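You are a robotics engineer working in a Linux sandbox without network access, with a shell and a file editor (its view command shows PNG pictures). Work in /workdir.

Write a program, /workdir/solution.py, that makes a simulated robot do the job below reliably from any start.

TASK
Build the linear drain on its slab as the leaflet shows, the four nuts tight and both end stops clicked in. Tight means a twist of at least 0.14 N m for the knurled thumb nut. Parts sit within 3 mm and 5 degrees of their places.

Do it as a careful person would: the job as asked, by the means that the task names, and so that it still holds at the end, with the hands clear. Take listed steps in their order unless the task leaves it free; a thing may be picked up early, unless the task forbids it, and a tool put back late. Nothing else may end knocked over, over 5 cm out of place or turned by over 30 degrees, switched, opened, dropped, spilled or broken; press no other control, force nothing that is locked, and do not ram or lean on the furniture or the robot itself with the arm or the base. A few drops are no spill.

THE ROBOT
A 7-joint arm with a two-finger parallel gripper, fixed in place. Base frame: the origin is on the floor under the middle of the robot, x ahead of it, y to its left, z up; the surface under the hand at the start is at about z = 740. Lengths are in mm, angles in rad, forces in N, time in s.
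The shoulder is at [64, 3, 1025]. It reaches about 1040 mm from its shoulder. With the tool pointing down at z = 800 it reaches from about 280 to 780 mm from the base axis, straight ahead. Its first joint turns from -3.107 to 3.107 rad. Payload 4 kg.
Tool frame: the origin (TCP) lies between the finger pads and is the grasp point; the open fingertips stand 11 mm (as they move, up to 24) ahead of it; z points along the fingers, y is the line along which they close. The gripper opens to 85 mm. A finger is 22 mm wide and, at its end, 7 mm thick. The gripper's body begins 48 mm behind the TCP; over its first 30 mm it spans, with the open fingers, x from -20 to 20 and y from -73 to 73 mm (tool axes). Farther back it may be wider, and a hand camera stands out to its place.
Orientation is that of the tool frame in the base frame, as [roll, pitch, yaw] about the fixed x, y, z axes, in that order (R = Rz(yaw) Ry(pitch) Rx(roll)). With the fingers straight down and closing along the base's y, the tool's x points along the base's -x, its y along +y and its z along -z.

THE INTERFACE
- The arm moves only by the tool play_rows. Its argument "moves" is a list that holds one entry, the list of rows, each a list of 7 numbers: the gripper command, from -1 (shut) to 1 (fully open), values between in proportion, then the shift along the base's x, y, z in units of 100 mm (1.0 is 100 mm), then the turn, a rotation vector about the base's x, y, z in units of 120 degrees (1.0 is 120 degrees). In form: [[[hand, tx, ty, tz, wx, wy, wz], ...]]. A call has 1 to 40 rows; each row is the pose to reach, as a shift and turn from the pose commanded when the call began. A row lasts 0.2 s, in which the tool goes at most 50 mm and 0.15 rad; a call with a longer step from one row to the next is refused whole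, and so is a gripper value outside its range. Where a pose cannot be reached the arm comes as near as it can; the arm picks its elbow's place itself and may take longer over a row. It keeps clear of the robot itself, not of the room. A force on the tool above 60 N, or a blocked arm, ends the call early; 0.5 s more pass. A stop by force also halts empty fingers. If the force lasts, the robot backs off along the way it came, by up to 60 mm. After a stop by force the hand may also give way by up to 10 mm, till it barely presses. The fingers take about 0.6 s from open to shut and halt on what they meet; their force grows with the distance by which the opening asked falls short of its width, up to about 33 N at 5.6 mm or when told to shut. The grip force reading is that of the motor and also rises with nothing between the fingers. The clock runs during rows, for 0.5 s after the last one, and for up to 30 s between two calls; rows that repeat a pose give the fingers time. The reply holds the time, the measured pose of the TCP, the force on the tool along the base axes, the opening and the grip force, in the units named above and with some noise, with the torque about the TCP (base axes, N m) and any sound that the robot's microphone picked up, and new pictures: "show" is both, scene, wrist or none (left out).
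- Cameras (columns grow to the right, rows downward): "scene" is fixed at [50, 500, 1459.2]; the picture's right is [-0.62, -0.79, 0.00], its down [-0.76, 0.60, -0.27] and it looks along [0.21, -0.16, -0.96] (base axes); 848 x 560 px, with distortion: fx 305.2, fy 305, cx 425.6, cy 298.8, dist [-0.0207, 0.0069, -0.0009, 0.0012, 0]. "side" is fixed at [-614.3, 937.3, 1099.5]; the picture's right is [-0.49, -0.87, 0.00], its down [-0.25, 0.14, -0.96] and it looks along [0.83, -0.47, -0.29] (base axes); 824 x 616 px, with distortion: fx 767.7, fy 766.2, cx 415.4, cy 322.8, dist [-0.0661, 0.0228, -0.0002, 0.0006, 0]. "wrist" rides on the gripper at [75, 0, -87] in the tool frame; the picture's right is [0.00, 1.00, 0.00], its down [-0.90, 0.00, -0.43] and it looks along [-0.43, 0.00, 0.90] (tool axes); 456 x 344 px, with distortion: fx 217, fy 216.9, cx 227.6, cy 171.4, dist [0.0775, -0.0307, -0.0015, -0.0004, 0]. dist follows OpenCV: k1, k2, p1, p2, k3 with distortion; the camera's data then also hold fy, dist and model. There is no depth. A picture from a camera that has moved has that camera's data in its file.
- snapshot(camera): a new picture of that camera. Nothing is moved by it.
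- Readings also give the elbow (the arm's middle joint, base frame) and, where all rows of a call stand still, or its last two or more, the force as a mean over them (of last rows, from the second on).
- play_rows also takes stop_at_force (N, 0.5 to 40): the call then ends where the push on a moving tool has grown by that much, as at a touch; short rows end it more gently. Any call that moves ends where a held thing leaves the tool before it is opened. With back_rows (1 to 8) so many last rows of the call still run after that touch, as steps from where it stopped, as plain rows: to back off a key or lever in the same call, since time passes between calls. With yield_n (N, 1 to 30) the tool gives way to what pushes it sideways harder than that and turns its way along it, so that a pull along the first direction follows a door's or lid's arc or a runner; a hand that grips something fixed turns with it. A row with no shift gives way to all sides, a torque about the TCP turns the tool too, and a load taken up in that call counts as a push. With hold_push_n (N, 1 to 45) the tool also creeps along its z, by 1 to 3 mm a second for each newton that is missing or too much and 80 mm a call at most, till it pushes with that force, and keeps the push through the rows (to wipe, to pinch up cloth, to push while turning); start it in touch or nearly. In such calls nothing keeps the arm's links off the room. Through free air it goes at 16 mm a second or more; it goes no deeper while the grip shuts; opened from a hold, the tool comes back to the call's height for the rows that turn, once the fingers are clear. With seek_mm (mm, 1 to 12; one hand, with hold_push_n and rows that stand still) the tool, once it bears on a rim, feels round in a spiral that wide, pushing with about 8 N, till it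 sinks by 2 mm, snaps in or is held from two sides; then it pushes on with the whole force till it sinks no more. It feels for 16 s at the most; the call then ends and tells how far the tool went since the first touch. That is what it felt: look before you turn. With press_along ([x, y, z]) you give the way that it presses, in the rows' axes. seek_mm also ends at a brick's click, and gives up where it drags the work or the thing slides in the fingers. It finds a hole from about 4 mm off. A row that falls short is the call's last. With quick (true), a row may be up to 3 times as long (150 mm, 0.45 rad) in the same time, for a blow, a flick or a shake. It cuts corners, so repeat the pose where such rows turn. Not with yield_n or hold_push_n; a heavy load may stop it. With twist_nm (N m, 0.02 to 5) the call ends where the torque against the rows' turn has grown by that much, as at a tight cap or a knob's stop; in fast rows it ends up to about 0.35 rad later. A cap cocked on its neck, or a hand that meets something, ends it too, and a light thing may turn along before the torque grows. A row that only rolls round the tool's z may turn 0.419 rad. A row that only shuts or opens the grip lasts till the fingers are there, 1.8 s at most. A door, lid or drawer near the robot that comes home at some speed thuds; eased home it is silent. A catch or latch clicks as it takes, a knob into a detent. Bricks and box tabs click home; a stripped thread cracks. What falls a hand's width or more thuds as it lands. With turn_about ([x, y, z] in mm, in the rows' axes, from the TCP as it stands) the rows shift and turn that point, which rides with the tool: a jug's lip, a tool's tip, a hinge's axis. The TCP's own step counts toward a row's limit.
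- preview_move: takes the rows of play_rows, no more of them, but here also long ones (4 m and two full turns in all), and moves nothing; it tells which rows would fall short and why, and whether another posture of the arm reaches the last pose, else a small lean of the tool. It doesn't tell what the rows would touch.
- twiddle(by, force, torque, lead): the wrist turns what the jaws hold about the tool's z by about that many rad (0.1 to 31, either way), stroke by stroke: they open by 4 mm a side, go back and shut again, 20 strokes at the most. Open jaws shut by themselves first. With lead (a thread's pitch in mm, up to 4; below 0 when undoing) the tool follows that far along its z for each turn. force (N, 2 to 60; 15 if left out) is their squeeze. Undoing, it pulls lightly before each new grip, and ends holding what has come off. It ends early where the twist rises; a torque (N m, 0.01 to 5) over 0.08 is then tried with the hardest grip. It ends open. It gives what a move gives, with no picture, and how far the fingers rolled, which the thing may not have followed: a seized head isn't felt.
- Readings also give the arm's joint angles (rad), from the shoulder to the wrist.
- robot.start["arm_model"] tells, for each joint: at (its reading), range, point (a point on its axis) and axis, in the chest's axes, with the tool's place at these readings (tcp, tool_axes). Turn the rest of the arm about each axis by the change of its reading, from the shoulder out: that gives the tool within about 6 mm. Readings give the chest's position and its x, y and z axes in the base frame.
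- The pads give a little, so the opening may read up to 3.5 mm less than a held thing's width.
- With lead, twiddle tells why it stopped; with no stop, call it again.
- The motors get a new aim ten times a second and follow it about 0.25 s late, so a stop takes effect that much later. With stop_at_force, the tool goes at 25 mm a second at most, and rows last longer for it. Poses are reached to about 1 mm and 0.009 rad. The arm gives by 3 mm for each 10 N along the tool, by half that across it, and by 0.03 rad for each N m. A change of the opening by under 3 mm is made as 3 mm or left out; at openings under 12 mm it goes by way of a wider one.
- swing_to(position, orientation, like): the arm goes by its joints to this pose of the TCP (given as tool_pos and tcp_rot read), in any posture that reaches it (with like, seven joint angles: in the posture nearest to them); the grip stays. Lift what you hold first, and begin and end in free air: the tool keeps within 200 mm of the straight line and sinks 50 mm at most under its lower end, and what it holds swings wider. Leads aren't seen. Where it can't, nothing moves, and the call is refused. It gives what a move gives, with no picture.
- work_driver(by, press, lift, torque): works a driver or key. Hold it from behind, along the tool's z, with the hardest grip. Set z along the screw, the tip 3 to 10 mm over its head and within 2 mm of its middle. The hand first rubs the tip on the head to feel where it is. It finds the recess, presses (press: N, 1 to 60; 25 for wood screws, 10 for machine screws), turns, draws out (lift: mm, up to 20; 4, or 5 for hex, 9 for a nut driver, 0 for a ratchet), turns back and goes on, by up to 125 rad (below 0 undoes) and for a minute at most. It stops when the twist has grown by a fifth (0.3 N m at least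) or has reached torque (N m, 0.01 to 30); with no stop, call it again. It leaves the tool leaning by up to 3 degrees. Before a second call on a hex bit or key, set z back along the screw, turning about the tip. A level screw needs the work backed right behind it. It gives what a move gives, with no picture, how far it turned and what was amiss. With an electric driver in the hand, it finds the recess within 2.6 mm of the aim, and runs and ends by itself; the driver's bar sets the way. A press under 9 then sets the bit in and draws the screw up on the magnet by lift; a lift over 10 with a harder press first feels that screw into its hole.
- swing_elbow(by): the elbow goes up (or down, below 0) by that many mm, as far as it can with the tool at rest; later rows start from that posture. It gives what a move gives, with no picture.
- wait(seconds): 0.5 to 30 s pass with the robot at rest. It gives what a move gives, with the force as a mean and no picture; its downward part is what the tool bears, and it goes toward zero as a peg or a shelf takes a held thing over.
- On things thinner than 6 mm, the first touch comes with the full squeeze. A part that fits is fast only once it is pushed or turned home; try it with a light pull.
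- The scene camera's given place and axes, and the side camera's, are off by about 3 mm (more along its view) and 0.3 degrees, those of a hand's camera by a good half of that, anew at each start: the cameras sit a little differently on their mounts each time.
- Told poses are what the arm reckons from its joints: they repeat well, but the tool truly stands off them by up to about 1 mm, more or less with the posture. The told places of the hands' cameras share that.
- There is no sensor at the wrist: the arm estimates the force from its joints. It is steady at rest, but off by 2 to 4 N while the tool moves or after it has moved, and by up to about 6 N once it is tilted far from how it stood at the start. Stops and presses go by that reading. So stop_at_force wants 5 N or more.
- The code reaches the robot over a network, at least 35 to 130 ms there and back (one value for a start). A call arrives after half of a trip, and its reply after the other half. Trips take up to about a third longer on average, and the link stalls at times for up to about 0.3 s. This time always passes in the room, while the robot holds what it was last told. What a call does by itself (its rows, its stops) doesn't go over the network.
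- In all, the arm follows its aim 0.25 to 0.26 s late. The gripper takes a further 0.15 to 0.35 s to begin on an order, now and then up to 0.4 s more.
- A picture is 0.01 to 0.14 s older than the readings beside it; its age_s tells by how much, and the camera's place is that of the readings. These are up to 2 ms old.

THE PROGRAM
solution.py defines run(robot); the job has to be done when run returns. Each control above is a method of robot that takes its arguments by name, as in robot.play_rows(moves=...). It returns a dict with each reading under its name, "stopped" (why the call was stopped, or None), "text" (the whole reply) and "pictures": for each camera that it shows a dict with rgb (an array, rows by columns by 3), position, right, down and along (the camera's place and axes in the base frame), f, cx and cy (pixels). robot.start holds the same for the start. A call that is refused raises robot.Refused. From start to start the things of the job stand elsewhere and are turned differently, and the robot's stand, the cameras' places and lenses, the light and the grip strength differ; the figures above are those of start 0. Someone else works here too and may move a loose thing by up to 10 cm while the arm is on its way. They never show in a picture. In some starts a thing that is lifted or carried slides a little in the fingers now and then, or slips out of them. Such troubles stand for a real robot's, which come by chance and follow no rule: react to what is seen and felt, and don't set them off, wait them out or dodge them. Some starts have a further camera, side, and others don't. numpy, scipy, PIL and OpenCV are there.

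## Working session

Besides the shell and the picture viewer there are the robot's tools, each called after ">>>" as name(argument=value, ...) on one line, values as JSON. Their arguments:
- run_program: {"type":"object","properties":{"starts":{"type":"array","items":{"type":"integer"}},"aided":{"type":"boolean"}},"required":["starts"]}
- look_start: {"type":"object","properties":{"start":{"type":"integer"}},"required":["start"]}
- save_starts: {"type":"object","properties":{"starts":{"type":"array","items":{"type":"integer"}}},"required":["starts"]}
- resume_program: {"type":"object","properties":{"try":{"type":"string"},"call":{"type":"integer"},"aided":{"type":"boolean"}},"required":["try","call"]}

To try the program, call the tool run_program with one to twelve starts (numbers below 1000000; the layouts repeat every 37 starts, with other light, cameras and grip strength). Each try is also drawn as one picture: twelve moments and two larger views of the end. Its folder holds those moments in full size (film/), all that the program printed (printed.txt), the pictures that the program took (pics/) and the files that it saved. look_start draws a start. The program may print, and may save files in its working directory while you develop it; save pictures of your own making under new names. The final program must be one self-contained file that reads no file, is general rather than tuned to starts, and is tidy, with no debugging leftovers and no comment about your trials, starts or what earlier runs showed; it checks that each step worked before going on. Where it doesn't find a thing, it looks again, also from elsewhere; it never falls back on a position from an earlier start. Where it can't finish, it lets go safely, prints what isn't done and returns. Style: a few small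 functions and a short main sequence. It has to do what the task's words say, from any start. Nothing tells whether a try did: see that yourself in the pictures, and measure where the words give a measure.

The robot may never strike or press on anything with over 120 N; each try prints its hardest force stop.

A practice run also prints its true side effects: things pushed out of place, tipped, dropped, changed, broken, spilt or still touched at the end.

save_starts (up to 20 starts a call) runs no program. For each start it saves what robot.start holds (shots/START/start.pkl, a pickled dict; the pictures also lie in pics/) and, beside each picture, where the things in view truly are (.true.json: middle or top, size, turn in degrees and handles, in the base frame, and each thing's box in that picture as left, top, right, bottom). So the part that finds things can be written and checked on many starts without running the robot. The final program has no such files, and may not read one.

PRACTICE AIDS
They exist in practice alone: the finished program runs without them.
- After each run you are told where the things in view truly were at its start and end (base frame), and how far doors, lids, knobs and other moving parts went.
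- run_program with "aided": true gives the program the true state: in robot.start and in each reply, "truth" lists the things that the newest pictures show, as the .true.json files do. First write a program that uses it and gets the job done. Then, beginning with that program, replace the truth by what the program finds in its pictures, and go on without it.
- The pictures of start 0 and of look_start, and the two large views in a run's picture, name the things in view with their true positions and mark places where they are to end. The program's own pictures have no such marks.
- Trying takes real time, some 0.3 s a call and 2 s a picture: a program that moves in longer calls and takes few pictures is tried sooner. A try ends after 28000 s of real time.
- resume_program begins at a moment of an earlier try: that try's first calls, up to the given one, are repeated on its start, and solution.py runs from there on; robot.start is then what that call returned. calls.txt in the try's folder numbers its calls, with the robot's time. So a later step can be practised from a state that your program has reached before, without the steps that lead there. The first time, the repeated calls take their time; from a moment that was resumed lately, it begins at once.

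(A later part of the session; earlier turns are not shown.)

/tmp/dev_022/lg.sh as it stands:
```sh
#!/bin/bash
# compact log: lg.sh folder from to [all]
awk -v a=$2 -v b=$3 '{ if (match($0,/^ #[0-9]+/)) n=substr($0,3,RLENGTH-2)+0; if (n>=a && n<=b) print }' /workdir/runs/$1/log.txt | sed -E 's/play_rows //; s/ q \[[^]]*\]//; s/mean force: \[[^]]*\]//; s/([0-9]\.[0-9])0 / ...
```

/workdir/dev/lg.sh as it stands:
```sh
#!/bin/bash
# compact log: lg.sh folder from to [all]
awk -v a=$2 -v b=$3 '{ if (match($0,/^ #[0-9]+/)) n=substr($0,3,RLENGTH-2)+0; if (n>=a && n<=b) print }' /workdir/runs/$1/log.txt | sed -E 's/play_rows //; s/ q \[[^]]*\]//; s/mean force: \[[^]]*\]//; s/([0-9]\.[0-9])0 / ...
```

```bash
cd /workdir/dev; cat p8_hand.py
```

```text
from p7_grasp import *


# ---------------------------------------------------------------- taking, carrying and letting go

class Load:
    """A part and the hand's hold on it."""

    def __init__(self, bench, thing, grasp):
        self.bench, self.arm, self.thing, self.grasp, self.held = bench, bench.arm, thing, grasp, grasp.held

    def tool_for(self, place):
        return place @ inverse(self.held)

    def over(self, tool):
        """A pose above the tool's from which the fingers can slide down past the part."""
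        up = unit(Z - tool[:3, 1] * tool[2, 1])
        height = max(15, 6 - self.bench.ground().clearance(tool, *hand_points(0, OPEN, 0)))
        return within_reach(shifted(tool, up / up[2] * height))

    def in_hand(self):
        least = 0.4 * self.grasp.width if self.thing.kind == 'seal' else self.grasp.width - 5
        return self.arm.opening == 0 and least < self.arm.width < self.grasp.width + 3.5

    def check(self):
        if not self.in_hand():
            raise Mishap(f'the {self.thing.kind} is not in the fingers')

    def take(self, view):
        """Looks once more from just above the part, grips it and lifts it."""
        arm, bench, thing = self.arm, self.bench, self.thing
        arm.opening = OPEN
        arm.travel(self.over(self.tool_for(thing.pose)), bench.ground())
        close = arm.look()
        if not (bench.hidden(thing, close) or bench.refit(thing, [close]) and bench.refit(thing, [close, view])):
            raise Mishap(f'the {thing.kind} has moved')
        tool = self.tool_for(thing.pose)
        above, arm.opening, bench.load = self.over(tool), self.grasp.opening, self
        if not (arm.follow(arm.line(arm.aim, above) + [above] * 4) and arm.move(tool, 4, stop_at_force=8)):
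            raise Mishap(f'the fingers did not get round the {thing.kind}')
        arm.grip(0)
        self.held = shifted(self.held, apply(inverse(arm.pose), tool[:3, 3]) * (1, 0, 1))
        self.check()
        arm.move(above, 8)
        if self.in_hand() and arm.pose[2, 3] < above[2, 3] - 7:
            arm.move(tool, 4)
            raise Mishap(f'the {thing.kind} is stuck')
        bench.loose.remove(thing)
        self.check()

    def regard(self, view):
        """Finds out how the part sits in the fingers, where it may have slid. Too little of the carrier shows."""
        search, tool, slack = Search([view], self.thing.kind, self.bench.bare), view.tool, (1, 0.15, 1, 0.2, 1.5, 0.2)
        if self.thing.kind != 'carrier' and search.focus(tool[:3, 3]):
            pitches = np.radians(range(-16, 17, 4))
            slides = np.array(list(product(range(-6, 7, 2), [0], range(-4, 13, 2), [0], pitches, [0])))
            poses = np.array([tool @ nudged(self.held, slide) for slide in slides])
            likeliest = poses[(search.rate(poses) - np.abs(slides) @ (0.015, 0, 0.006, 0, 0.25, 0)).argmax()]
            kept, slid = (search.trial(place, slack, (3, 2), tool[:3, :3]) for place in (tool @ self.held, likeliest))
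            note('held', self.thing.kind, *[x for t in (kept, slid) for x in (difference(inverse(tool) @ t.pose, self.held)[[0, 1, 2, 4]] * [1, 1, 1, 57], t.score)])  # DEV
            _, _, sunk, _, pitch, _ = difference(inverse(tool) @ slid.pose, self.held)
            doubt = 0.14 + 0.45 * abs(pitch) + 0.03 * max(0, -sunk)
            if slid.score > kept.score + doubt:
                self.held = inverse(tool) @ slid.pose
            elif self.thing.kind != 'strip':
                self.held = inverse(tool) @ kept.pose

    def carry(self, place):
        """Brings the part to a pose and returns the view from there."""
        arrived = self.arm.travel(self.tool_for(place), self.bench.ground(), apply(self.held, self.thing.shape.points))
        self.check()
        if not arrived:
            raise Mishap(f'the arm did not get there with the {self.thing.kind}')
        view = self.arm.look()
        self.regard(view)
        return view

    def let_go(self, opening):
        self.arm.grip(opening)
        self.bench.load = None
        self.arm.move(shifted(self.arm.aim, Z * 30), 8)

    def set_down(self, place, opening):
        self.carry(shifted(place, Z * 10))
        self.arm.move(self.tool_for(place), 2, stop_at_force=6)
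        self.let_go(opening)
        self.bench.loose.append(Thing(self.thing.kind, place))

    def put_aside(self):
        """Frees the hand after a mishap."""
        arm, kind, ground = self.arm, self.thing.kind, self.bench.ground()
        if self.in_hand() and self.thing not in self.bench.loose:
            arm.move(shifted(arm.aim, Z * 25), 8)
            tilt = min((tilt for tilt, _ in resting_tilts(kind, self.held, self.grasp.width)), key=abs, default=0)
            spots = free_spots(self.bench, Thing(kind, arm.pose @ self.held), ground)
            cost, opening, place = landing(kind, self.held, self.grasp.width, tilt, spots, ground)
            if cost == np.inf:
                opening, place = self.grasp.opening, self.thing.pose
            with suppress(Mishap):
                return self.set_down(place, opening)
            if self.in_hand():
                arm.move(shifted(arm.aim, -Z * min(100, arm.aim[2, 3] - TABLE)), 2.5, stop_at_force=6)
        self.let_go(max(self.grasp.opening, arm.width + 4))


def reach_for(bench, place, point, width, opening, yaws=CROSSWISE):
    """Brings the fingertips down to a point on a part."""
    arm = bench.arm
    tool = min((place @ tool_at(np.array(point), pointing_down(yaw), width) for yaw in yaws), key=strain)
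    arm.opening = opening
    arm.travel(shifted(tool, Z * 16), bench.ground())
    arm.move(tool, 2.5, stop_at_force=6)
    return tool


def press(bench, place, point, push=9):
    """Presses on a part with shut fingers, and tells how much higher it stands there than its pose has it."""
    arm = bench.arm
    tool = reach_for(bench, place, point, 0, 0)
    arm.stay(8, hold_push_n=push)
    proud = arm.pose[2, 3] - tool[2, 3]
    note('pressed', proud)  # DEV
    arm.move(shifted(arm.aim, Z * 25), 5)
    return proud


def turn_over(bench, thing, view):
    """Moves a part to a free place and sets it down there nearer to upright. Tells whether it could be gripped."""
    grasp = thing in bench.loose and turning_grasp(bench, thing)
    if grasp:
        note('turning', thing, grasp.cost, grasp.width, grasp.opening, 'tool', (thing.pose @ inverse(grasp.held))[:3, 1:3].T.ravel(), Thing(thing.kind, grasp.goal), (grasp.goal @ inverse(grasp.held))[:3, 2])  # DEV
        load = Load(bench, thing, grasp)
        load.take(view)
        load.set_down(grasp.goal, grasp.release)
    if not grasp: note('NO GRASP', thing)  # DEV
    return bool(grasp)


def on_end(place, along, up, tilt):
    """A tool pose for flipping the carrier, with the fingertips so far along and over one of its ends."""
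    return place @ tool_at(np.array([along - 108, 0, up]), pointing_down(0, tilt), 46)


def face_down(bench, carrier):
    """Whether a carrier that lies level on the bench is felt to have its bottom up."""
    level = carrier.pose[2, 2] > 0.999 and carrier.place[2] < TABLE + 30
    return level and press(bench, carrier.pose, -0.2 * Z) > 2.6


def flip(load):
    """Lays the carrier on a free place, stands it on one end and lowers it the other way up, pivoting in the pads."""
    def effort(place):
        tools = [load.tool_for(place), on_end(place, 0, 3, 35), on_end(place, 0, 250, -55), on_end(place, 228, -1, 0)]
        return sum(room_for(tool, 46, ground)[0] for tool in tools)

    bench, arm, ground = load.bench, load.arm, load.bench.ground()
    places = [place for _, place in free_places('carrier', np.eye(3), free_spots(bench, load.thing, ground), ground)]
    if min(map(effort, places), default=np.inf) == np.inf:
        raise Mishap('there is no room to flip the carrier')
    load.set_down(min(places, key=effort), 60)
    thing, quarter = bench.loose[-1], np.radians(range(3, 91, 3))
    load = Load(bench, thing, Grasp(0, 46, inverse(on_end(pose(), 0, 3, 35)), 60, thing.pose, 60))
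    load.take(bench.look_at(thing))
    arm.follow([on_end(thing.pose, 0, 20 + 225 * np.sin(arc), 35 - np.degrees(arc)) for arc in quarter])
    load.check()
    arm.move(on_end(thing.pose, 0, 200, -55), 2, stop_at_force=5)
    height = arm.pose[2, 3] - on_end(thing.pose, 0, -1, -55)[2, 3]
    note('standing', height)  # DEV
    arm.follow([on_end(thing.pose, 228 * np.sin(arc), height * np.cos(arc) - 1, 35 * arc - 55) for arc in quarter],
               stop_at_force=18)
    load.let_go(60)
    bench.loose.append(thing)


def make_room(bench, thing):
    """Moves a neighbour away from a part that the fingers can't get at."""
    def gap(other):
        return np.linalg.norm(other.place - thing.place) - other.shape.radius - thing.shape.radius + 20 * other.tries

    for other in sorted((other for other in bench.loose if other is not thing and gap(other) < 50), key=gap)[:1]:
        other.tries += 1
        turn_over(bench, other, bench.look_at(other))


def fetch(bench, kind, seat):
    """Takes a part of the kind from above, turning it upright first if need be."""
    def trouble(thing):
        return tilt_of(kind, thing.pose) / 30 - thing.place[2] / 20 + 2 * thing.tries + 2 * bench.whim()

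    for _ in range(8):
        thing = min(bench.find(kind), key=trouble, default=None)
        if thing is None:
            raise Mishap(f'no {kind} is to be seen')
        view = bench.look_at(thing)
        thing.tries += 1
        if kind in REVERSIBLE and thing.pose[2, 2] < 0:
            thing.pose = thing.pose @ pose(axes=turn(X, 180))
        grasp = thing in bench.loose and building_grasp(bench, thing, seat)
        if grasp:
            note('building', thing, grasp.cost, grasp.opening, grasp.release, heading((thing.pose @ inverse(grasp.held))[:3, 0]), heading((grasp.goal @ inverse(grasp.held))[:3, 0]))  # DEV
            load, wrong_way = Load(bench, thing, grasp), kind == 'carrier' and bench.mishaps and face_down(bench, thing)
            load.take(view)
            if not wrong_way:
                return load
            flip(load)
        elif not turn_over(bench, thing, view) and thing.tries > 1 and thing in bench.loose:
            make_room(bench, thing)
    raise Mishap(f'there is no way to grip the {kind}')
```

```bash
cd /workdir/dev; ./lg.sh 029_start140 357 380 all | cut -c1-260; ls /workdir/runs/029_start140 | head -20; ls /workdir/runs/029_start140/pics | wc -l; ls /workdir/runs/029_start140/film; cat /workdir/runs/029_start140/printed.txt | tail -20
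```

```text
 #357 t1532.0 [296.5 473.1 867.8] F [0.1 0.3 -0.1] w 0.0 g 25.2 
short [-0.22 0.04 4.93]
STATE 357 built 10 loose 10 cpu 119
 #358 t1536.3 [536.8 280.1 837.7] F [-0.1 1.2 0.1] w 85.1 g 0.1 
 #359 {'show': 'wrist'} t1537.1 [537. 280. 838.] F [-0.1 1.1 0.2] w 85.1 g 0.1  
refit <bridge [667.9 244.4 767.5] z[0. -0. 1.] x42.3 s0.61> [0.56 0.45 0.03 0. 0. 0.04]
refit <trap [594.5 198.6 767.2] z[0. -0. 1.] x3.6 s0.88> [0.82 0.24 0.07 0. 0. -0.06]
refit <end stop [584.1 307.2 769.7] z[-0. 0. 1.] x134.7 s0.92> [0.03 -0.12 -0.26 -0. -0. -0.05]
refit <end stop [624.3 267.2 769.7] z[0. -0. 1.] x136.0 s0.74> [0.92 -0.76 -0.03 0. 0. 0.74]
building <end stop [584.1 307.2 769.7] z[-0. 0. 1.] x134.7 s0.92> 0.03 24 24 44.71 45.47
 #360 t1540.1 [583.9 307.2 815.5] F [0.3 0.9 -0.2] w 85.1 g 0.0  
 #361 {'show': 'wrist'} t1541.0 [583.9 307.2 815.6] F [0.4 0.9 -0.1] w 85.1 g 0.1  
refit <end stop [584.4 307. 769.7] z[0. -0. 1.] x135.1 s0.86> [0.24 -0.14 0.03 0. 0. 0.36]
refit <end stop [584.3 307.1 769.7] z[-0. 0. 1.] x134.8 s0.94> [-0.11 0.03 -0.02 -0. -0. -0.31]
 #362 t1542.9 [584.2 307.3 815.4] F [0.4 1. 0.1] w 24.1 g 0.0  
 #363 {'stop_at_force': 8} t1544.7 [584.3 307.3 796.5] F [0.6 0.6 -0.4] w 24.1 g 0.1 
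 #364 t1546.4 [584.3 307.3 796.6] F [0.1 0.5 -0.4] w 9.9 g 34.9  
 #365 t1547.8 [584.5 307. 815.3] F [-0.2 1.4 -1.] w 9.9 g 34.7 
 #366 t1549.7 [508.5 350.2 874.5] F [-0.8 -0.6 0.7] w 0.0 g 27.0 stopped in row 7: the held thing left the tool; the commanded pose is now the measured one STOP
MISHAP the end stop is not in the fingers
 #367 t1551.4 [508.3 350.5 874.8] F [-1. -0.3 0.4] w 24.1 g 0.1  
 #368 t1553.1 [508.7 350.4 905.1] F [-1.1 -0.4 -0.1] w 24.1 g 0.1 
 #369 t1556.6 [363.6 409.2 949.3] F [-0.1 0.5 -0.9] w 85.1 g 0.1  
 #370 {'show': 'wrist'} t1557.4 [363.7 409.2 949.3] F [-0.1 0.5 -1.] w 85.1 g 0.0  
relocated [-0.41 -0.65 0.03 -0. -0. 0.06] 0.87
 #371 t1560.2 [448.4 325.1 872.9] F [-0.1 1.1 -1.] w 85.1 g 0.1  
 #372 {'show': 'wrist'} t1561.1 [448.4 325.2 873.] F [-0.2 1.2 -1.1] w 85.1 g 0.1  
inspected end stop [1.72 -1.09 0.02 -0.18] 0.39
 #373 t1563.2 [480.7 357.5 917.7] F [-0.2 0.6 -0.4] w 85.1 g 0.1  
 #374 {'show': 'wrist'} t1564.1 [480.7 357.5 917.8] F [-0.2 0.6 -0.3] w 85.1 g 0.0  
inspected end stop [2.46 0.23 -0.01 0.24] 0.45
 #375 t1566.5 [497.8 285.4 910.7] F [-0.1 0.9 0.2] w 85.1 g 0.0  
 #376 {'show': 'wrist'} t1567.3 [497.7 285.4 910.4] F [0. 0.9 0.2] w 85.1 g 0.1  
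 #377 t1569.6 [433.2 347.8 910.1] F [-1.2 1.5 0.4] w 85.1 g 0.0  
 #378 {'show': 'wrist'} t1570.5 [433.2 347.8 910.1] F [-1.2 1.5 0.4] w 85.1 g 0.0  
found end stop [522.5 353.7 777.4] 0.36 <end stop [522.6 355.4 766.4] z[-0.7 0.72 -0.] x-45.7 s0.66>
found end stop [459.5 490.2 777.4] 0.32 <end stop [460.3 489.9 789.6] z[0.53 -0.24 0.81] x61.5 s0.57>
found end stop [400. 388.7 777.4] 0.31 <end stop [415. 399.1 847.9] z[0.37 -0.32 0.87] x42.3 s0.72>
found end stop [305.5 437.7 777.4] 0.31 <end stop [312.6 434.9 789.3] z[0.27 -0.5 0.82] x29.2 s0.57>
found end stop [407. 546.2 777.4] 0.3 <end stop [405.7 553.4 791.3] z[0.5 -0.73 0.46] x45.2 s0.77>
found end stop [431.5 378.2 836.48] 0.27 <end stop [416.4 397.8 848.6] z[0.39 -0.35 0.85] x42.0 s0.72>
found end stop [449. 339.7 777.4] 0.26 <end stop [432.1 357.6 814.3] z[0.7 0.71 -0.] x-134.6 s0.59>
found end stop [365. 444.7 836.48] 0.24 <end stop [379.9 428.8 824.1] z[-0.34 0.35 0.87] x48.8 s0.63>
found end stop [519. 423.7 777.4] 0.24 <end stop [515.6 413.5 791.4] z[-0.71 0.71 -0.] x-44.9 s0.63>
 #379 t1585.7 [575.7 244.1 838.2] F [-0.1 0.5 1.] w 85.1 g 0.0 
 #380 {'show': 'wrist'} t1586.6 [575.8 244.2 838.6] F [-0.1 0.5 1.1] w 85.1 g 0.1  
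refit <bridge [667.7 244.3 767.4] z[-0. 0. 1.] x42.4 s0.79> [-0.21 -0.09 -0.01 -0. -0. 0.07]
refit <end stop [623.8 267.3 769.7] z[-0. 0. 1.] x134.8 s0.90> [-0.52 0.11 -0.01 -0. -0. -1.15]
building <end stop [623.8 267.3 769.7] z[-0. 0. 1.] x134.8 s0.90> 2.57 17 24 44.82 45.47
calls.txt
film
film.png
grounds.npz
log.txt
pics
printed.txt
solution.py
state0031.pkl
state0048.pkl
state0064.pkl
state0081.pkl
state0097.pkl
state0127.pkl
state0145.pkl
state0177.pkl
state0209.pkl
state0267.pkl
state0357.pkl
state0399.pkl
266
00_0s.png
01_43s.png
02_76s.png
03_152s.png
04_229s.png
05_286s.png
06_431s.png
07_643s.png
08_1033s.png
09_1516s.png
10_1682s.png
11_1907s.png
Trying again, as the nut is not in the fingers.
Trying again, as the end stop is not in the fingers.
Trying again, as the end stop is not in the fingers.
Trying again, as the end stop is not in the fingers.
Trying again, as the end stop is not in the fingers.
Trying again, as the end stop is not in the fingers.
Trying again, as the end stop is not in the fingers.
Trying again, as the end stop is not in the fingers.
Trying again, as the end stop is not in the fingers.
Trying again, as the end stop is not in the fingers.
Trying again, as the end stop is not in the fingers.
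Stopped, as the end stop is not in the fingers. Not done: end stop, trap, sieve, bridge, bridge, carrier, strip, strip, strip.
```

```bash
cd /workdir/dev; cat p6_bench.py
```

```text
from p5_arm import *


# ---------------------------------------------------------------- knowing the bench

KIT = {'channel': 1, 'carrier': 1, 'sleeve': 4, 'sieve': 1, 'bridge': 2, 'strip': 3, 'trap': 1, 'seal': 1,
       'end stop': 2, 'nut': 4}


def calibrate(arm, slab):
    """Turns the hand over the slab to learn the camera's errors and the slab's true place."""
    bearing, views = heading(slab.place - SHOULDER), []
    yaw = bearing - 90 + wrapped(heading(slab.pose[:3, 0]) - bearing + 90, 180)
    slab.pose = pose(np.r_[slab.place[:2], TABLE + 20], turn(Z, yaw))
    for spin, tilt, height in ((0, 22, 150), (-70, -15, 120), (-130, 0, 110),
                               (0, 0, 90), (70, -15, 120), (130, 0, 110)):
        axes = pointing_down(bearing + spin, tilt)
        if arm.follow(way_between(arm.aim, pose(slab.place - height * axes[:, 2], axes))):
            views.append(arm.look())
    for reach in (8, 4, 2):
        slab.pose = fit(views, slab.shape, slab.pose, (9, 9, 0.7, 0.1, 0.1, 3), reach, calibrate=True)[0]
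    spots = apply(slab.pose, np.c_[grid(12, 7) * (1.9, 1), np.zeros(225)])
    greys = [sample(view.rgb, view.project(spots[view.sees(spots)])) for view in views]
    arm.camera.grey = np.median(np.concatenate(greys), 0)
    note('slab', slab, difference(arm.camera.error, np.eye(4)) * [1, 1, 1, 1e3, 1e3, 1e3], arm.camera.grey)  # DEV
    return views


def find_slab(arm):
    """Looks round from high up. Returns the slab and the views of it."""
    for bearing, radius in ((60, 560), (85, 560), (30, 560), (0, 520), (120, 520), (-45, 520), (-90, 520)):
        target = np.r_[SHOULDER[:2], TABLE] + turn(Z, bearing) @ X * radius
        goal, raised = vantage(target, 450, bearing, 14), shifted(arm.aim, Z * 80)
        if arm.swing_to(goal) or arm.follow(way_between(arm.aim, raised) + way_between(raised, goal)):
            views = [arm.look()]
            for arm.camera.grey in np.outer((165, 230, 115), np.ones(3)):
                for slab in Search(views, 'slab', Ground(target)).find(1, target, 450, 0.85):
                    return slab, views + calibrate(arm, slab)
    raise Mishap('the slab is nowhere to be seen')


def from_above(views, tint, points):
    """How well the pictures match a colour at some points."""
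    total = sum(sample(np.dstack([view.tint(tint), view.free]), view.project(points)) for view in views)
    return total[..., 0] / (total[..., 1] + 0.1)


def find_boards(views, slab):
    """The two boards beside the slab, each laid where it covers the most wood and leaves the least around it."""
    shape, boards = SHAPES['board'], []
    points = apply(slab.pose, np.c_[grid(4, 170), np.full(341 ** 2, -8)]).reshape(341, 341, 3)
    wood, within = from_above(views, 'wood', points), np.linalg.norm(points - slab.place, axis=2) < 480
    yaws = np.arange(0, 180, 1.5)
    outside = [(np.abs(grid(4, 60) @ turn(Z, yaw)[:2, :2]) - shape.half[:2]).max(1).reshape(121, 121) for yaw in yaws]
    covers = np.array([cv2.filter2D(wood, -1, 2.0 * (edge < 0) - (edge < 24)) * within for edge in outside])
    while len(boards) < 2 and covers.max() > 0.18 * np.sum(outside[0] < 0):
        yaw, *cell = np.unravel_index(covers.argmax(), covers.shape)
        rough = pose(points[tuple(cell)] - 6 * Z, slab.pose[:3, :3] @ turn(Z, yaws[yaw]))
        boards.append(Thing('board', fit(views, shape, rough, (3, 3, 0, 0, 0, 1.5), 3, [slab])[0]))
        note('board', Thing('board', rough), boards[-1], covers.max() / np.sum(outside[0] < 0))  # DEV
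        covers *= np.linalg.norm(points - boards[-1].place, axis=2) > 300
    return boards


def front_edge(views, slab):
    """Where along the slab's y the bench ends toward the robot: there the colour changes most."""
    lines, jumps, counts = np.arange(-400, -120, 3), 0, 0
    points = apply(slab.pose, [[(x, y, -20) for x in range(-450, 451, 10)] for y in lines])
    for view in views:
        colour, seen = np.log(sample(view.rgb, view.project(points)).clip(0) + 20), view.sees(points)
        both = seen[2:] & seen[:-2]
        jumps += (np.linalg.norm(colour[2:] - colour[:-2], axis=2).clip(0, 0.4) * both).sum(1)
        counts += both.sum(1)
    return lines[1 + (jumps / (counts + 20)).argmax()]


def chart(views, slab, boards):
    """The bare bench, and the same with slopes rising wherever something other than its top shows behind or beside."""
    bare = Ground(slab.place - 20 * Z).under([slab, *boards])
    spots = bare.middle + grid(5, 150).reshape(301, 301, 2)[:300, :300] + 2
    points = np.dstack([spots, np.full((300, 300), TABLE)])
    top = np.where(bare(spots) > TABLE + 5, 1, from_above(views, 'brown', points))
    patches = ndimage.label(ndimage.gaussian_filter(top, 4) > 0.4)[0]
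    clear = ndimage.distance_transform_edt(ndimage.distance_transform_edt(patches != patches[150, 150]) < 12) > 11
    behind = apply(inverse(slab.pose), points)[..., 1] - front_edge(views, slab)
    inset = np.minimum(behind, 5 * (ndimage.distance_transform_edt(clear) - ndimage.distance_transform_edt(~clear)))
    slopes = (-1.75 * inset).clip(0, 280) * (behind > 120)
    bare.inset, slopes = (cv2.resize(image.astype(np.float32), (1500, 1500)) for image in (inset, slopes))
    fittings = [Thing('pegs' if apply(inverse(slab.pose), board.place)[0] > 0 else 'rails', board.pose)
                for board in boards]
    return bare, Ground(slab.place, bare.heights + slopes, bare.inset).under(fittings)


class Bench:
    """Where the slab, the boards, the loose parts and the built parts are."""

    def __init__(self, arm):
        self.arm, self.loose, self.built, self.refuted, self.load = arm, [], [], [], None
        self.mishaps, self.luck = 0, np.random.default_rng(1)

    def survey(self):
        """Finds the slab, the boards beside it and the parts on and around them."""
        self.slab, views = find_slab(self.arm)
        self.room = Ground(self.slab.place - 20 * Z).under([self.slab])
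        views, self.boards = views[:1], []
        for back, distance in ((-30, 400), (30, 340)):
            if len(self.boards) < 2:
                views += [self.view_of(apply(self.slab.pose, (300 * side, back, 0)), distance) for side in SIDES]
                self.boards = find_boards(views, self.slab)
        self.bare, self.room = chart(views, self.slab, self.boards)
        self.seek(views, ('channel', 'carrier'), TABLE + 15)
        for board in self.boards:
            if not any(np.linalg.norm(thing.place - board.place) < 170 for thing in self.loose):
                close = self.sweep(board)
                self.bare, self.room = chart(views + close, self.slab, self.boards)
                self.seek(close, KIT, TABLE + 15)

    def whim(self):
        """A chance cost that grows with the mishaps in a row, so that a new try goes another way."""
        return self.luck.uniform(0, 0.6 * self.mishaps)

    def least_score(self, kind):
        """How well a part has to fit the pictures to be believed in; less so the longer it has been sought."""
        return (0.55 if kind == 'nut' else 0.64) - 0.025 * min(self.mishaps, 5)

    def ground(self, *without):
        return self.room.under(thing for thing in self.loose + self.built if thing not in without)

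    def view_of(self, target, distance, *more):
        """A picture of a spot from about straight above, or from as near to that as the arm gets."""
        bearing, ground, goals = heading(target - SHOULDER), self.ground().under(more), []
        for spin, tilt in product((0, -40, 40, -80, 80), (13, 0, -12, 25, 37)):
            goal = vantage(target, distance, bearing + spin, tilt)
            crowding = max(0, 15 - ground.clearance(goal, *hand_points(OPEN, OPEN, 0)))
            cost = min(strain(goal), 99) + abs(tilt - 13) / 30 + abs(spin) / 200 + crowding / 20
            goals.append((cost, shifted(goal, Z * crowding)))
        self.arm.opening = OPEN
        self.arm.travel(min(goals, key=lambda entry: entry[0])[1], ground)
        return self.arm.look()

    def sweep(self, base):
        """Pictures from all over a board or the slab."""
        centre = apply(inverse(self.slab.pose), base.place) + np.r_[self.luck.uniform(-12, 12, 2), 0]
        return [self.view_of(apply(self.slab.pose, centre + (x, y, 0)), 250)
                for x, y in ((-80, 90), (-80, -10), (-80, -120), (80, -120), (80, -10), (80, 90))]

    def search(self, views, kind, without=None):
        bases = [self.slab, *self.boards, *(thing for thing in self.built if thing.kind in LARGE)]
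        known = [thing for thing in self.loose + self.built if thing is not without and thing not in bases]
        return Search(views, kind, self.bare.under(bases[1 + len(self.boards):]), bases, known)

    def missing(self, kind):
        return KIT[kind] - sum(thing.kind == kind for thing in self.loose + self.built)

    def seek(self, views, kinds, ceiling=np.inf):
        """Adds to the loose parts those of some kinds that are missing and show anywhere in the views."""
        for kind in filter(self.missing, kinds):
            search, least = self.search(views, kind), self.least_score(kind)
            self.loose += search.find(self.missing(kind), self.slab.place, 650, least, self.refuted, ceiling)

    def seek_near(self, views, kind, place):
        """Adds the missing parts of a kind that show beyond doubt near a place."""
        self.loose += self.search(views, kind).find(self.missing(kind), place, 240, SURE, self.refuted)

    def hidden(self, thing, view):
        """Whether other things hide much of a part in a view."""
        edges, _ = thing.shape.edges(apply(inverse(thing.pose), view.eye))
        points = apply(thing.pose, thing.shape.points[edges])
        others = [other for other in (self.slab, *self.boards, *self.loose, *self.built) if other is not thing]
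        return in_sight(view, points, others).sum() < 0.7 * view.sees(points).sum()

    def refit(self, thing, views, anew=False):
        """Fits a loose part to new views, if need be anew in every posture; forgets it if it is not there."""
        search = self.search(views, thing.kind, thing)
        again = search.settle(thing.pose) if search.focus(thing.place) else Thing(thing.kind, thing.pose, 0)
        good, gain = {'carrier': (np.inf, 0.02), 'channel': (0, 0)}.get(thing.kind, (0.85, 0.08))
        if anew and 0.4 < again.score < good:
            other = search.around(thing.place)
            note('anew', again, other)  # DEV
            again = other if other.score > again.score + gain and other.overlaps(again) else again
        note('refit', again, difference(again.pose, thing.pose) * [1, 1, 1, 57, 57, 57])  # DEV
        thing.pose, thing.score = again.pose, again.score
        if thing.score < self.least_score(thing.kind) - 0.05:
            self.loose.remove(thing)
            self.refuted.append(thing)
        return thing in self.loose

    def look_at(self, part):
        """Looks closely at a loose part and its neighbours, and seeks anew those that are not where they were."""
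        view = self.view_of(part.place, max(170, 1.9 * part.shape.radius))
        near = [thing for thing in self.loose if np.linalg.norm(thing.place - part.place) < 90 + thing.shape.radius]
        near = [thing for thing in near if thing is part
                or view.sees(apply(thing.pose, thing.shape.corners)).mean() > 0.95 and not self.hidden(thing, view)]
        for kind in [thing.kind for thing in near if not self.refit(thing, [view], thing is part)]:
            self.seek_near([view], kind, part.place)
        return view

    def look_round(self, kind, place):
        """Seeks a lost part around a place."""
        views = [self.view_of(np.r_[place[:2], TABLE + 12] + 50 * side * self.slab.pose[:3, 0], 260) for side in SIDES]
        self.seek_near(views, kind, place)

    def relocate(self):
        """Follows the slab, with all that is built on it, if it has been shoved."""
        views, seen = [self.view_of(self.slab.place, 290)], self.slab.pose
        for reach in (8, 3):
            seen, borne, _ = fit(views, self.slab.shape, seen, (6, 6, 0.1, 0, 0, 2), reach, self.built)
        note('relocated', difference(seen, self.slab.pose) * [1, 1, 1, 57, 57, 57], borne)  # DEV
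        if borne > 0.4 and np.linalg.norm(difference(seen, self.slab.pose) * np.repeat([1, 100], 3)) > 1.8:
            change = seen @ inverse(self.slab.pose)
            for thing in (self.slab, *self.built):
                thing.pose = change @ thing.pose

    def find(self, kind):
        """The loose parts of a kind; if none is known, they are sought all over the bench."""
        views = []
        for bases, ceiling in ((self.boards, TABLE + 15), ([self.slab], np.inf)):
            if not any(thing.kind == kind for thing in self.loose):
                views += [view for base in bases for view in self.sweep(base)]
                self.seek(views, [kind], ceiling)
        return [thing for thing in self.loose if thing.kind == kind]
```

```bash
cd /workdir/dev; ls /workdir/runs/029_start140/pics | grep png | tr '\n' ' ' | cut -c1-3000; cat dv.py; cat p4_find.py
```

```text
000_scene.png 000_side.png 000_wrist.png 003_wrist.png 005_wrist.png 008_wrist.png 011_wrist.png 014_wrist.png 016_wrist.png 019_wrist.png 023_wrist.png 026_wrist.png 029_wrist.png 031_wrist.png 034_wrist.png 036_wrist.png 039_wrist.png 041_wrist.png 044_wrist.png 046_wrist.png 054_wrist.png 063_wrist.png 065_wrist.png 068_wrist.png 075_wrist.png 082_wrist.png 085_wrist.png 087_wrist.png 094_wrist.png 102_wrist.png 104_wrist.png 107_wrist.png 114_wrist.png 121_wrist.png 123_wrist.png 125_wrist.png 132_wrist.png 138_wrist.png 140_wrist.png 147_wrist.png 155_wrist.png 157_wrist.png 159_wrist.png 166_wrist.png 175_wrist.png 177_wrist.png 180_wrist.png 186_wrist.png 194_wrist.png 214_wrist.png 216_wrist.png 222_wrist.png 230_wrist.png 250_wrist.png 252_wrist.png 258_wrist.png 263_wrist.png 265_wrist.png 272_wrist.png 277_wrist.png 279_wrist.png 285_wrist.png 293_wrist.png 312_wrist.png 314_wrist.png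 324_wrist.png 326_wrist.png 328_wrist.png 330_wrist.png 332_wrist.png 334_wrist.png 336_wrist.png 338_wrist.png 340_wrist.png 343_wrist.png 345_wrist.png 347_wrist.png 349_wrist.png 351_wrist.png 353_wrist.png 355_wrist.png 357_wrist.png 359_wrist.png 361_wrist.png 367_wrist.png 373_wrist.png 375_wrist.png 381_wrist.png 388_wrist.png 407_wrist.png 409_wrist.png 418_wrist.png 420_wrist.png 422_wrist.png 424_wrist.png 426_wrist.png 428_wrist.png 430_wrist.png 437_wrist.png 444_wrist.png 450_wrist.png 452_wrist.png 459_wrist.png 461_wrist.png 463_wrist.png 465_wrist.png 471_wrist.png 477_wrist.png 479_wrist.png 486_wrist.png 488_wrist.png 490_wrist.png 497_wrist.png 499_wrist.png 501_wrist.png 508_wrist.png 510_wrist.png 512_wrist.png 520_wrist.png 522_wrist.png 524_wrist.png 531_wrist.png 533_wrist.png 535_wrist.png 542_wrist.png 544_wrist.png 546_wrist.png 553_wrist.png 555_wrist.png 558_wrist.png 565_wrist.png 567_wrist.png 569_wrist.png 
# dev helpers for the tidy library
import sys,glob,json,re,time
from p3_view import *
from cam import load
from mont import mont
np.set_printoptions(precision=2,suppress=True,linewidth=200)
CAM=pose((75,0,-87),np.array([[0,1,0],[-.902,0,-.4318],[-.4318,0,.902]]).T)
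def loadview(f,camera,width=85):
    p=load(f);C=pose(p['position'],Rotation.from_matrix(np.array([p['right'],p['down'],p['along']]).T).as_matrix())
    return View(p,C@inverse(CAM),width,camera)
def draw(view,things,k=2,crop=None,size=None):
    U=[]
    for shape,place in things:
        i,o=shape.edges(apply(inverse(place),view.eye));u=view.project(apply(place,shape.points[i]));U.append(u[sample(view.free,u)>.5])
    lo=np.zeros(2,int);im=view.rgb.clip(0,255).astype(np.uint8)[:,:,::-1]
    if crop is not None:
        c=view.project(things[0][1][:3,3]);r=int(crop*217/np.linalg.norm(things[0][1][:3,3]-view.eye));lo=(c-r).astype(int)
        im=cv2.getRectSubPix(im,(2*r+1,2*r+1),tuple(map(float,lo+r)));k=size/(2*r+1)
    im=cv2.resize(im,None,fx=k,fy=k,interpolation=cv2.INTER_CUBIC)
    for u in U:
        for a in u: cv2.circle(im,tuple(((a-lo+.5)*k).astype(int)),1 if k>2.5 else 0,(0,0,255),-1)
    return im
def show(T): 
    return f"{T[:3,3]} z{T[:3,2]} yaw{heading(T[:3,0]):.2f}"
NAMES={'outlet seal':'seal','height sleeve':'sleeve','drain channel':'channel','support bridge':'bridge','odour trap':'trap','hair sieve':'sieve','tile carrier':'carrier','stone strip':'strip','knurled thumb nut':'nut','end stop':'end stop'}
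def truth(d):
    T=json.load(open(d+'/truth.json'));return T['things'] if isinstance(T,dict) else T
import pickle
def state(run,call=None):
    from p4_find import Thing
    f=sorted(glob.glob(f'/workdir/runs/{run}/state*.pkl'));f=f[-1] if call is None else f'/workdir/runs/{run}/state{call:04d}.pkl'
    S=pickle.load(open(f,'rb'));cam=Camera();cam.error=S['err'];cam.grey=S['grey']
    for k in('slab','boards','loose','built'): S[k]=[Thing(*x) for x in S[k]]
    S['slab']=S['slab'][0];S['cam']=cam;return S
def runviews(run,cam):
    """call number (log numbering) -> View"""
    L=[l for l in open(f'/workdir/runs/{run}/log.txt') if l.startswith(' #') and "'show'" in l]
    F=[f for f in sorted(glob.glob(f'/workdir/runs/{run}/pics/*_wrist.png'))]
    F=F[len(F)-len(L):]
    class Lazy(dict):
        def __getitem__(s,k):
            v=dict.__getitem__(s,k)
            if isinstance(v,tuple): v=loadview(v[0],cam,v[1]);s[k]=v
            return v
    return Lazy({int(l.split()[0][1:]):(f,float(re.search(r' w ([\d.]+)',l).group(1))) for l,f in zip(L,F)})
class FakeArm: pass
def bench(run,call):
    import p9_job
    a=FakeArm();a.camera=Camera();b=p9_job.load_state(vars(p9_job),a,run,call);p9_job.DEV.out='print';return b,runviews(run,b.arm.camera)
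def crop(view,point,r=45,size=375,things=()):
    return draw(view,[(Shape([box((0,.01),(0,.01),(0,.01))]),pose(point))]+[(t.shape,t.pose) for t in things],crop=r,size=size)[:size,:size]
def sheet(ims,cols=4,out='m1.png'):
    h=max(i.shape[0] for i in ims);w=max(i.shape[1] for i in ims)
    ims=[cv2.copyMakeBorder(i,0,h-i.shape[0],0,w-i.shape[1],0) for i in ims];ims+=[ims[0]*0]*(-len(ims)%cols)
    cv2.imwrite(out,np.vstack([np.hstack(ims[k:k+cols]) for k in range(0,len(ims),cols)]))
from p3_view import *


# ---------------------------------------------------------------- finding things

TABLE = 740
COLOURS = {'slab': 'pale', 'sleeve': 'blue', 'sieve': 'green', 'bridge': 'orange', 'strip': 'stone', 'channel': 'steel',
           'carrier': 'steel', 'trap': 'white', 'seal': 'black', 'end stop': 'grey', 'nut': 'glossy'}
ROUND = ('seal', 'sleeve', 'nut', 'trap', 'sieve')
LARGE = ('slab', 'channel', 'carrier')
SURE = 0.74


class Thing:
    """Something on the bench: its pose, how well that fits the pictures, and how often it has been gone for."""

    def __init__(self, kind, place, score=1.0):
        self.kind, self.shape, self.pose, self.score, self.tries = kind, SHAPES[kind], place, score, 0

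    def __repr__(self): return f'<{self.kind} {self.place.round(1)} z{self.pose[:3, 2].round(2)} x{heading(self.pose[:3, 0]):.1f} s{self.score:.2f}>'  # DEV
    @property
    def place(self):
        return self.pose[:3, 3]

    def overlaps(self, other):
        apart = np.abs(apply(inverse(self.pose), other.place))
        return bool(np.all(apart < self.shape.half + 0.7 * other.shape.half.min()))


def rest_turns(kind):
    """The ways in which a thing of this kind may be lying about."""
    if kind in ROUND:
        tilts = (0, 23, 47, 71, 92) + (113, 135, 157, 180) * (kind != 'sleeve')
        return [turn(Z, yaw) @ turn(Y, tilt) for tilt in tilts
                for yaw in np.linspace(0, 360, 1 + int(17.5 * np.sin(np.radians(tilt)) ** 0.5), endpoint=False)]
    faces = {'bridge': [turn(X, tilt) for tilt in (0, 28, -28, 90, -90, 180)] + [turn(Y, 90), turn(Y, -90)],
             'end stop': [turn(X, tilt) for tilt in (0, 35, -35, 90)] + [turn(Y, 90)],
             'strip': [np.eye(3), turn(X, 90)]}
    yaws = range(0, 180, 10 if kind in LARGE else 15)
    return [turn(Z, yaw) @ face for face in faces.get(kind, [np.eye(3)]) for yaw in yaws]


def resting(shape, axes, spots, ground):
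    """Poses of a shape that is turned by axes and let down on the ground at each spot."""
    poses = np.tile(pose(axes=axes), (len(spots), 1, 1))
    poses[:, :2, 3] = spots
    body = np.r_[shape.points[::3], shape.corners[::1 + len(shape.corners) // 40]] @ axes.T * (0.8, 0.8, 1)
    poses[:, 2, 3] = (ground(poses[:, None, :3, 3] + body) - body[:, 2]).max(1)
    return poses


def levelled(kind, place):
    """The pose set level if it is nearly so, or else None."""
    axes = place[:3, :3]
    for normal in [axes[:, 2], unit(Z - axes[:, 2] * axes[2, 2])] if kind in ROUND else axes.T:
        if abs(normal[2]) > np.cos(np.radians(13)):
            return nudged(place, np.r_[0, 0, 0, swing(normal * np.sign(normal[2]), Z)])
    return None


def grid(step, count):
    line = step * np.arange(-count, count + 1)
    return np.stack(np.meshgrid(line, line), -1).reshape(-1, 2)


def silhouette(view, thing):
    mask = np.zeros(view.free.shape, np.uint8)
    for quad in view.project(apply(thing.pose, thing.shape.quads)).clip(-3000, 3000):
        cv2.fillConvexPoly(mask, quad.round().astype(np.int32), 1)
    return mask


class Search:
    """Looks for things of one kind on some bases, leaving out what known things explain in the views."""

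    def __init__(self, views, kind, ground, bases=(), known=()):
        self.views, self.kind, self.shape, self.ground, self.known = views, kind, SHAPES[kind], ground, list(bases)
        tints = [COLOURS[kind], 'brass' if kind == 'nut' else COLOURS[kind]]
        self.maps = [np.dstack([*map(view.tint, tints), view.free]).astype(np.float32) for view in views]
        for thing in known:
            self.explain(thing)

    def explain(self, thing):
        self.known.append(thing)
        for view, layers in zip(self.views, self.maps):
            layers[silhouette(view, thing) > 0] *= (0, 0, 0.3)

    def colour_map(self, middle, reach, ceiling):
        """Seen from above, how the colour of this kind stands out around a place."""
        size = np.sort(self.shape.half)[1]
        step = max(3.5, size / 5)
        count = int((reach + 3 * size) / step)
        spots = (middle[:2] + grid(step, count)).reshape(2 * count + 1, -1, 2)
        points = np.dstack([spots, self.ground(spots) + min(self.shape.half[2], 12) + 4])
        total = sum(sample(layers, view.project(points)) for view, layers in zip(self.views, self.maps))
        allowed = (self.ground(spots, self.ground.inset) > -5) & (self.ground(spots) < ceiling)
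        share = total @ (0.4, 0.6, 0) / (total[..., 2] + 0.3)
        strength = (ndimage.gaussian_filter(share * allowed, 0.65 * size / step)
                    - 0.8 * ndimage.gaussian_filter(share * (0.4 + 0.6 * allowed), 1.5 * size / step))
        inside = allowed & (np.linalg.norm(spots - middle[:2], axis=2) < reach)
        return points[inside], strength[inside]

    def rate(self, poses):
        """How well colours and edges agree with each of some poses that lie close together."""
        sums, middle = np.zeros((5, len(poses))), poses[len(poses) // 2]
        for view, layers in self.near:
            eye = apply(inverse(middle), view.eye)
            first = self.shape.depth(eye, self.shape.probes)
            inside = np.isfinite(first)
            probes = eye + (self.shape.probes - eye) * np.where(inside, first, 1)[:, None]
            seen = sample(layers, view.project(apply(poses, probes)))
            own = np.where(probes[:, 2] < -4.1, seen[..., 1], seen[..., 0])
            sums[0] += own @ inside
            sums[1] += seen[..., 2] @ inside + 0.6 * seen[..., 0] @ ~inside
            index, _ = self.shape.edges(eye)
            index = index[::1 + len(index) // 70]
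            pixels = view.project(apply(poses, self.shape.points[index]))
            u, v = (view.project(apply(poses, self.shape.points[index] + self.shape.stretches[index])) - pixels).T
            length, grain = np.hypot(u, v) + 1e-6, sample(view.grain, pixels).T
            sums[2] += ((grain[0] * (v * v - u * u) - grain[1] * 2 * u * v) / length).sum(0) / length.sum(0)
            sums[3] += (sample(view.free, pixels).T * length).sum(0) / length.sum(0)
        return sums[0] / (sums[1] + 15) + sums[2] / (sums[3] + 0.2)

    def sharpen(self, place, step):
        """The best rated pose on ever finer grids of shifts and turns about the vertical."""
        for step in step / 2.5 ** np.arange(1, 4 if self.kind in LARGE else 2):
            turns = [turn(Z, k * np.degrees(step / self.shape.radius)) @ place[:3, :3] for k in (-1, 0, 1)]
            spots = place[:2, 3] + grid(step, 2)
            poses = np.concatenate([resting(self.shape, axes, spots, self.ground) for axes in turns])
            place = poses[self.rate(poses).argmax()]
        return place

    def focus(self, spot):
        """Picks the views that show a spot best."""
        around = spot + np.c_[grid(self.shape.radius / 2, 2), np.zeros(25)]
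        worth = [view.sees(around).mean() ** 2 / np.linalg.norm(view.eye - spot) for view in self.views]
        self.near = [(self.views[k], self.maps[k]) for k in np.argsort(worth)[::-1][:4] if worth[k] > 0]
        return bool(self.near)

    def trial(self, place, slack, reaches=(4, 2), axes=np.eye(3)):
        """Fits a rough pose to the edges and scores it. The carrier may show no rim, like a plain plate."""
        views = [view for view, _ in self.near]
        for reach in reaches:
            place, borne, _ = fit(views, self.shape, place, slack, reach, self.known, axes)
        if self.kind == 'carrier':
            outline = fit(views, SHAPES['plate'], place, slack, 2, self.known, axes)[1]
            borne = max(borne, 0.85 * outline) * self.plainness(place) ** 2
        return Thing(self.kind, place, (borne * max(self.rate(place[None])[0], 0)) ** 0.5)

    def plainness(self, place):
        """How free of edges the pictures are where the carrier's bare floor would be, from 0 to 1."""
        floor = apply(place, np.c_[grid(1, 14) * (8, 0.85), np.zeros(841)])
        grain = np.concatenate([sample(view.grain, view.project(floor[view.sees(floor)])) for view, _ in self.near])
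        return np.clip((0.24 - np.linalg.norm(grain, axis=1).sum() / (len(grain) + 1)) / 0.14, 0, 1)

    def settle(self, place):
        """The thing near a rough pose. It is taken to rest level unless it fits clearly better leaning."""
        lean = 3 if self.kind in LARGE else 9
        free = self.trial(place, (3, 3, 2.5, lean, lean, 8))
        sunk = resting(self.shape, free.pose[:3, :3], free.pose[None, :2, 3], self.ground)[0, 2, 3] - free.place[2]
        for level in (levelled(self.kind, place), levelled(self.kind, free.pose)):
            if level is not None:
                rest = resting(self.shape, level[:3, :3], level[None, :2, 3], self.ground)[0]
                down = abs(rest[2, 3] - level[2, 3]) < 6 and self.kind != 'channel'
                flat = self.trial(rest if down else level, (3, 3, 0.15 if down else 2, 0, 0, 8))
                if flat.score > free.score - (0.09 + 0.06 * np.clip(sunk - 1, 0, 5) if down else 0.04):
                    return flat
        return free

    def likeliest(self, turns, spot):
        """The best fitting thing that lies near a spot, turned about in one of some ways."""
        step, rough = self.shape.radius / 8, []
        for axes in turns:
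            poses = resting(self.shape, axes, spot[:2] + grid(step, 7 if self.kind in LARGE else 4), self.ground)
            rates = self.rate(poses)
            rough.append((rates.max(), poses[rates.argmax()]))
        rough.sort(key=lambda entry: -entry[0])
        things = [self.settle(self.sharpen(place, step)) for _, place in rough[:5]]
        return max(filter(self.credible, things), key=lambda thing: thing.score, default=Thing(self.kind, pose(), 0))

    def around(self, spot):
        """The best fitting thing near a spot. If it fits only fairly, it may be leaning on something."""
        if not self.focus(np.r_[spot[:2], self.ground(spot[None])[0] + 10]):
            return Thing(self.kind, pose(), 0)
        thing = self.likeliest(rest_turns(self.kind), spot)
        if self.kind in ('slab', 'channel') or not 0.45 < thing.score < (0.76 if self.kind in ROUND + LARGE else 0.88):
            return thing
        leans = [turn(turn(Z, yaw) @ X, tilt) @ turn(Z, spin) @ thing.pose[:3, :3]
                 for yaw, tilt, spin in product(range(0, 360, 45), (16, 32), (-12, 0, 12))]
        ramps = [thing.pose[:3, :3] @ turn(Y, pitch) @ turn(X, roll)
                 for pitch, roll in product(range(-24, 25, 6), (-20, 0, 20))]
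        leaning = self.likeliest(ramps if self.kind in LARGE else leans, thing.place)
        return leaning if leaning.score > max(thing.score + 0.08, 0.75) else thing

    def credible(self, thing):
        """A thing has to be on the bench and mostly in the pictures, and a lying nut has to show its brass stem."""
        shown = np.any([view.sees(apply(thing.pose, self.shape.points)) for view, _ in self.near], 0).mean()
        stem = apply(thing.pose, np.c_[grid(4, 1), np.full(9, -9)])
        seen = sum(sample(layers, view.project(stem)).sum(0) for view, layers in self.near)
        brass = thing.kind != 'nut' or thing.pose[2, 2] > 0.8 or seen[1] > 0.15 * seen[2] + 0.5
        return brass and shown > 0.7 and self.ground(thing.place, self.ground.inset) > -10

    def find(self, count, middle, reach, least=SURE, refuted=(), ceiling=np.inf):
        """Up to count things within reach of a place, sought where their colour stands out most."""
        def trust(thing):
            return thing.score - 0.08 * sum(other.kind == thing.kind and other.overlaps(thing) for other in refuted)

        found, doubtful, tried = [], [], []
        while len(found) < count and len(tried) < 8 + count:
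            spots, strength = self.colour_map(middle, reach, ceiling)
            for spot in tried:
                apart = np.linalg.norm(spots - spot, axis=1) / self.shape.radius
                strength *= np.select([apart < 0.7, apart < 2.2], [0, 0.7], 1)
            if strength.max(initial=0) < 0.04:
                break
            thing = self.around(spots[strength.argmax()])
            note('found', self.kind, spots[strength.argmax()], round(strength.max(), 2), thing)  # DEV
            if trust(thing) > max(least, SURE) + 0.06:
                found.append(thing)
                self.explain(thing)
            else:
                tried.append(spots[strength.argmax()])
                doubtful.append(thing)
        for thing in sorted(doubtful, key=trust, reverse=True):
            if len(found) < count and thing.score > least and not any(thing.overlaps(other) for other in found):
                found.append(thing)
        return found
```

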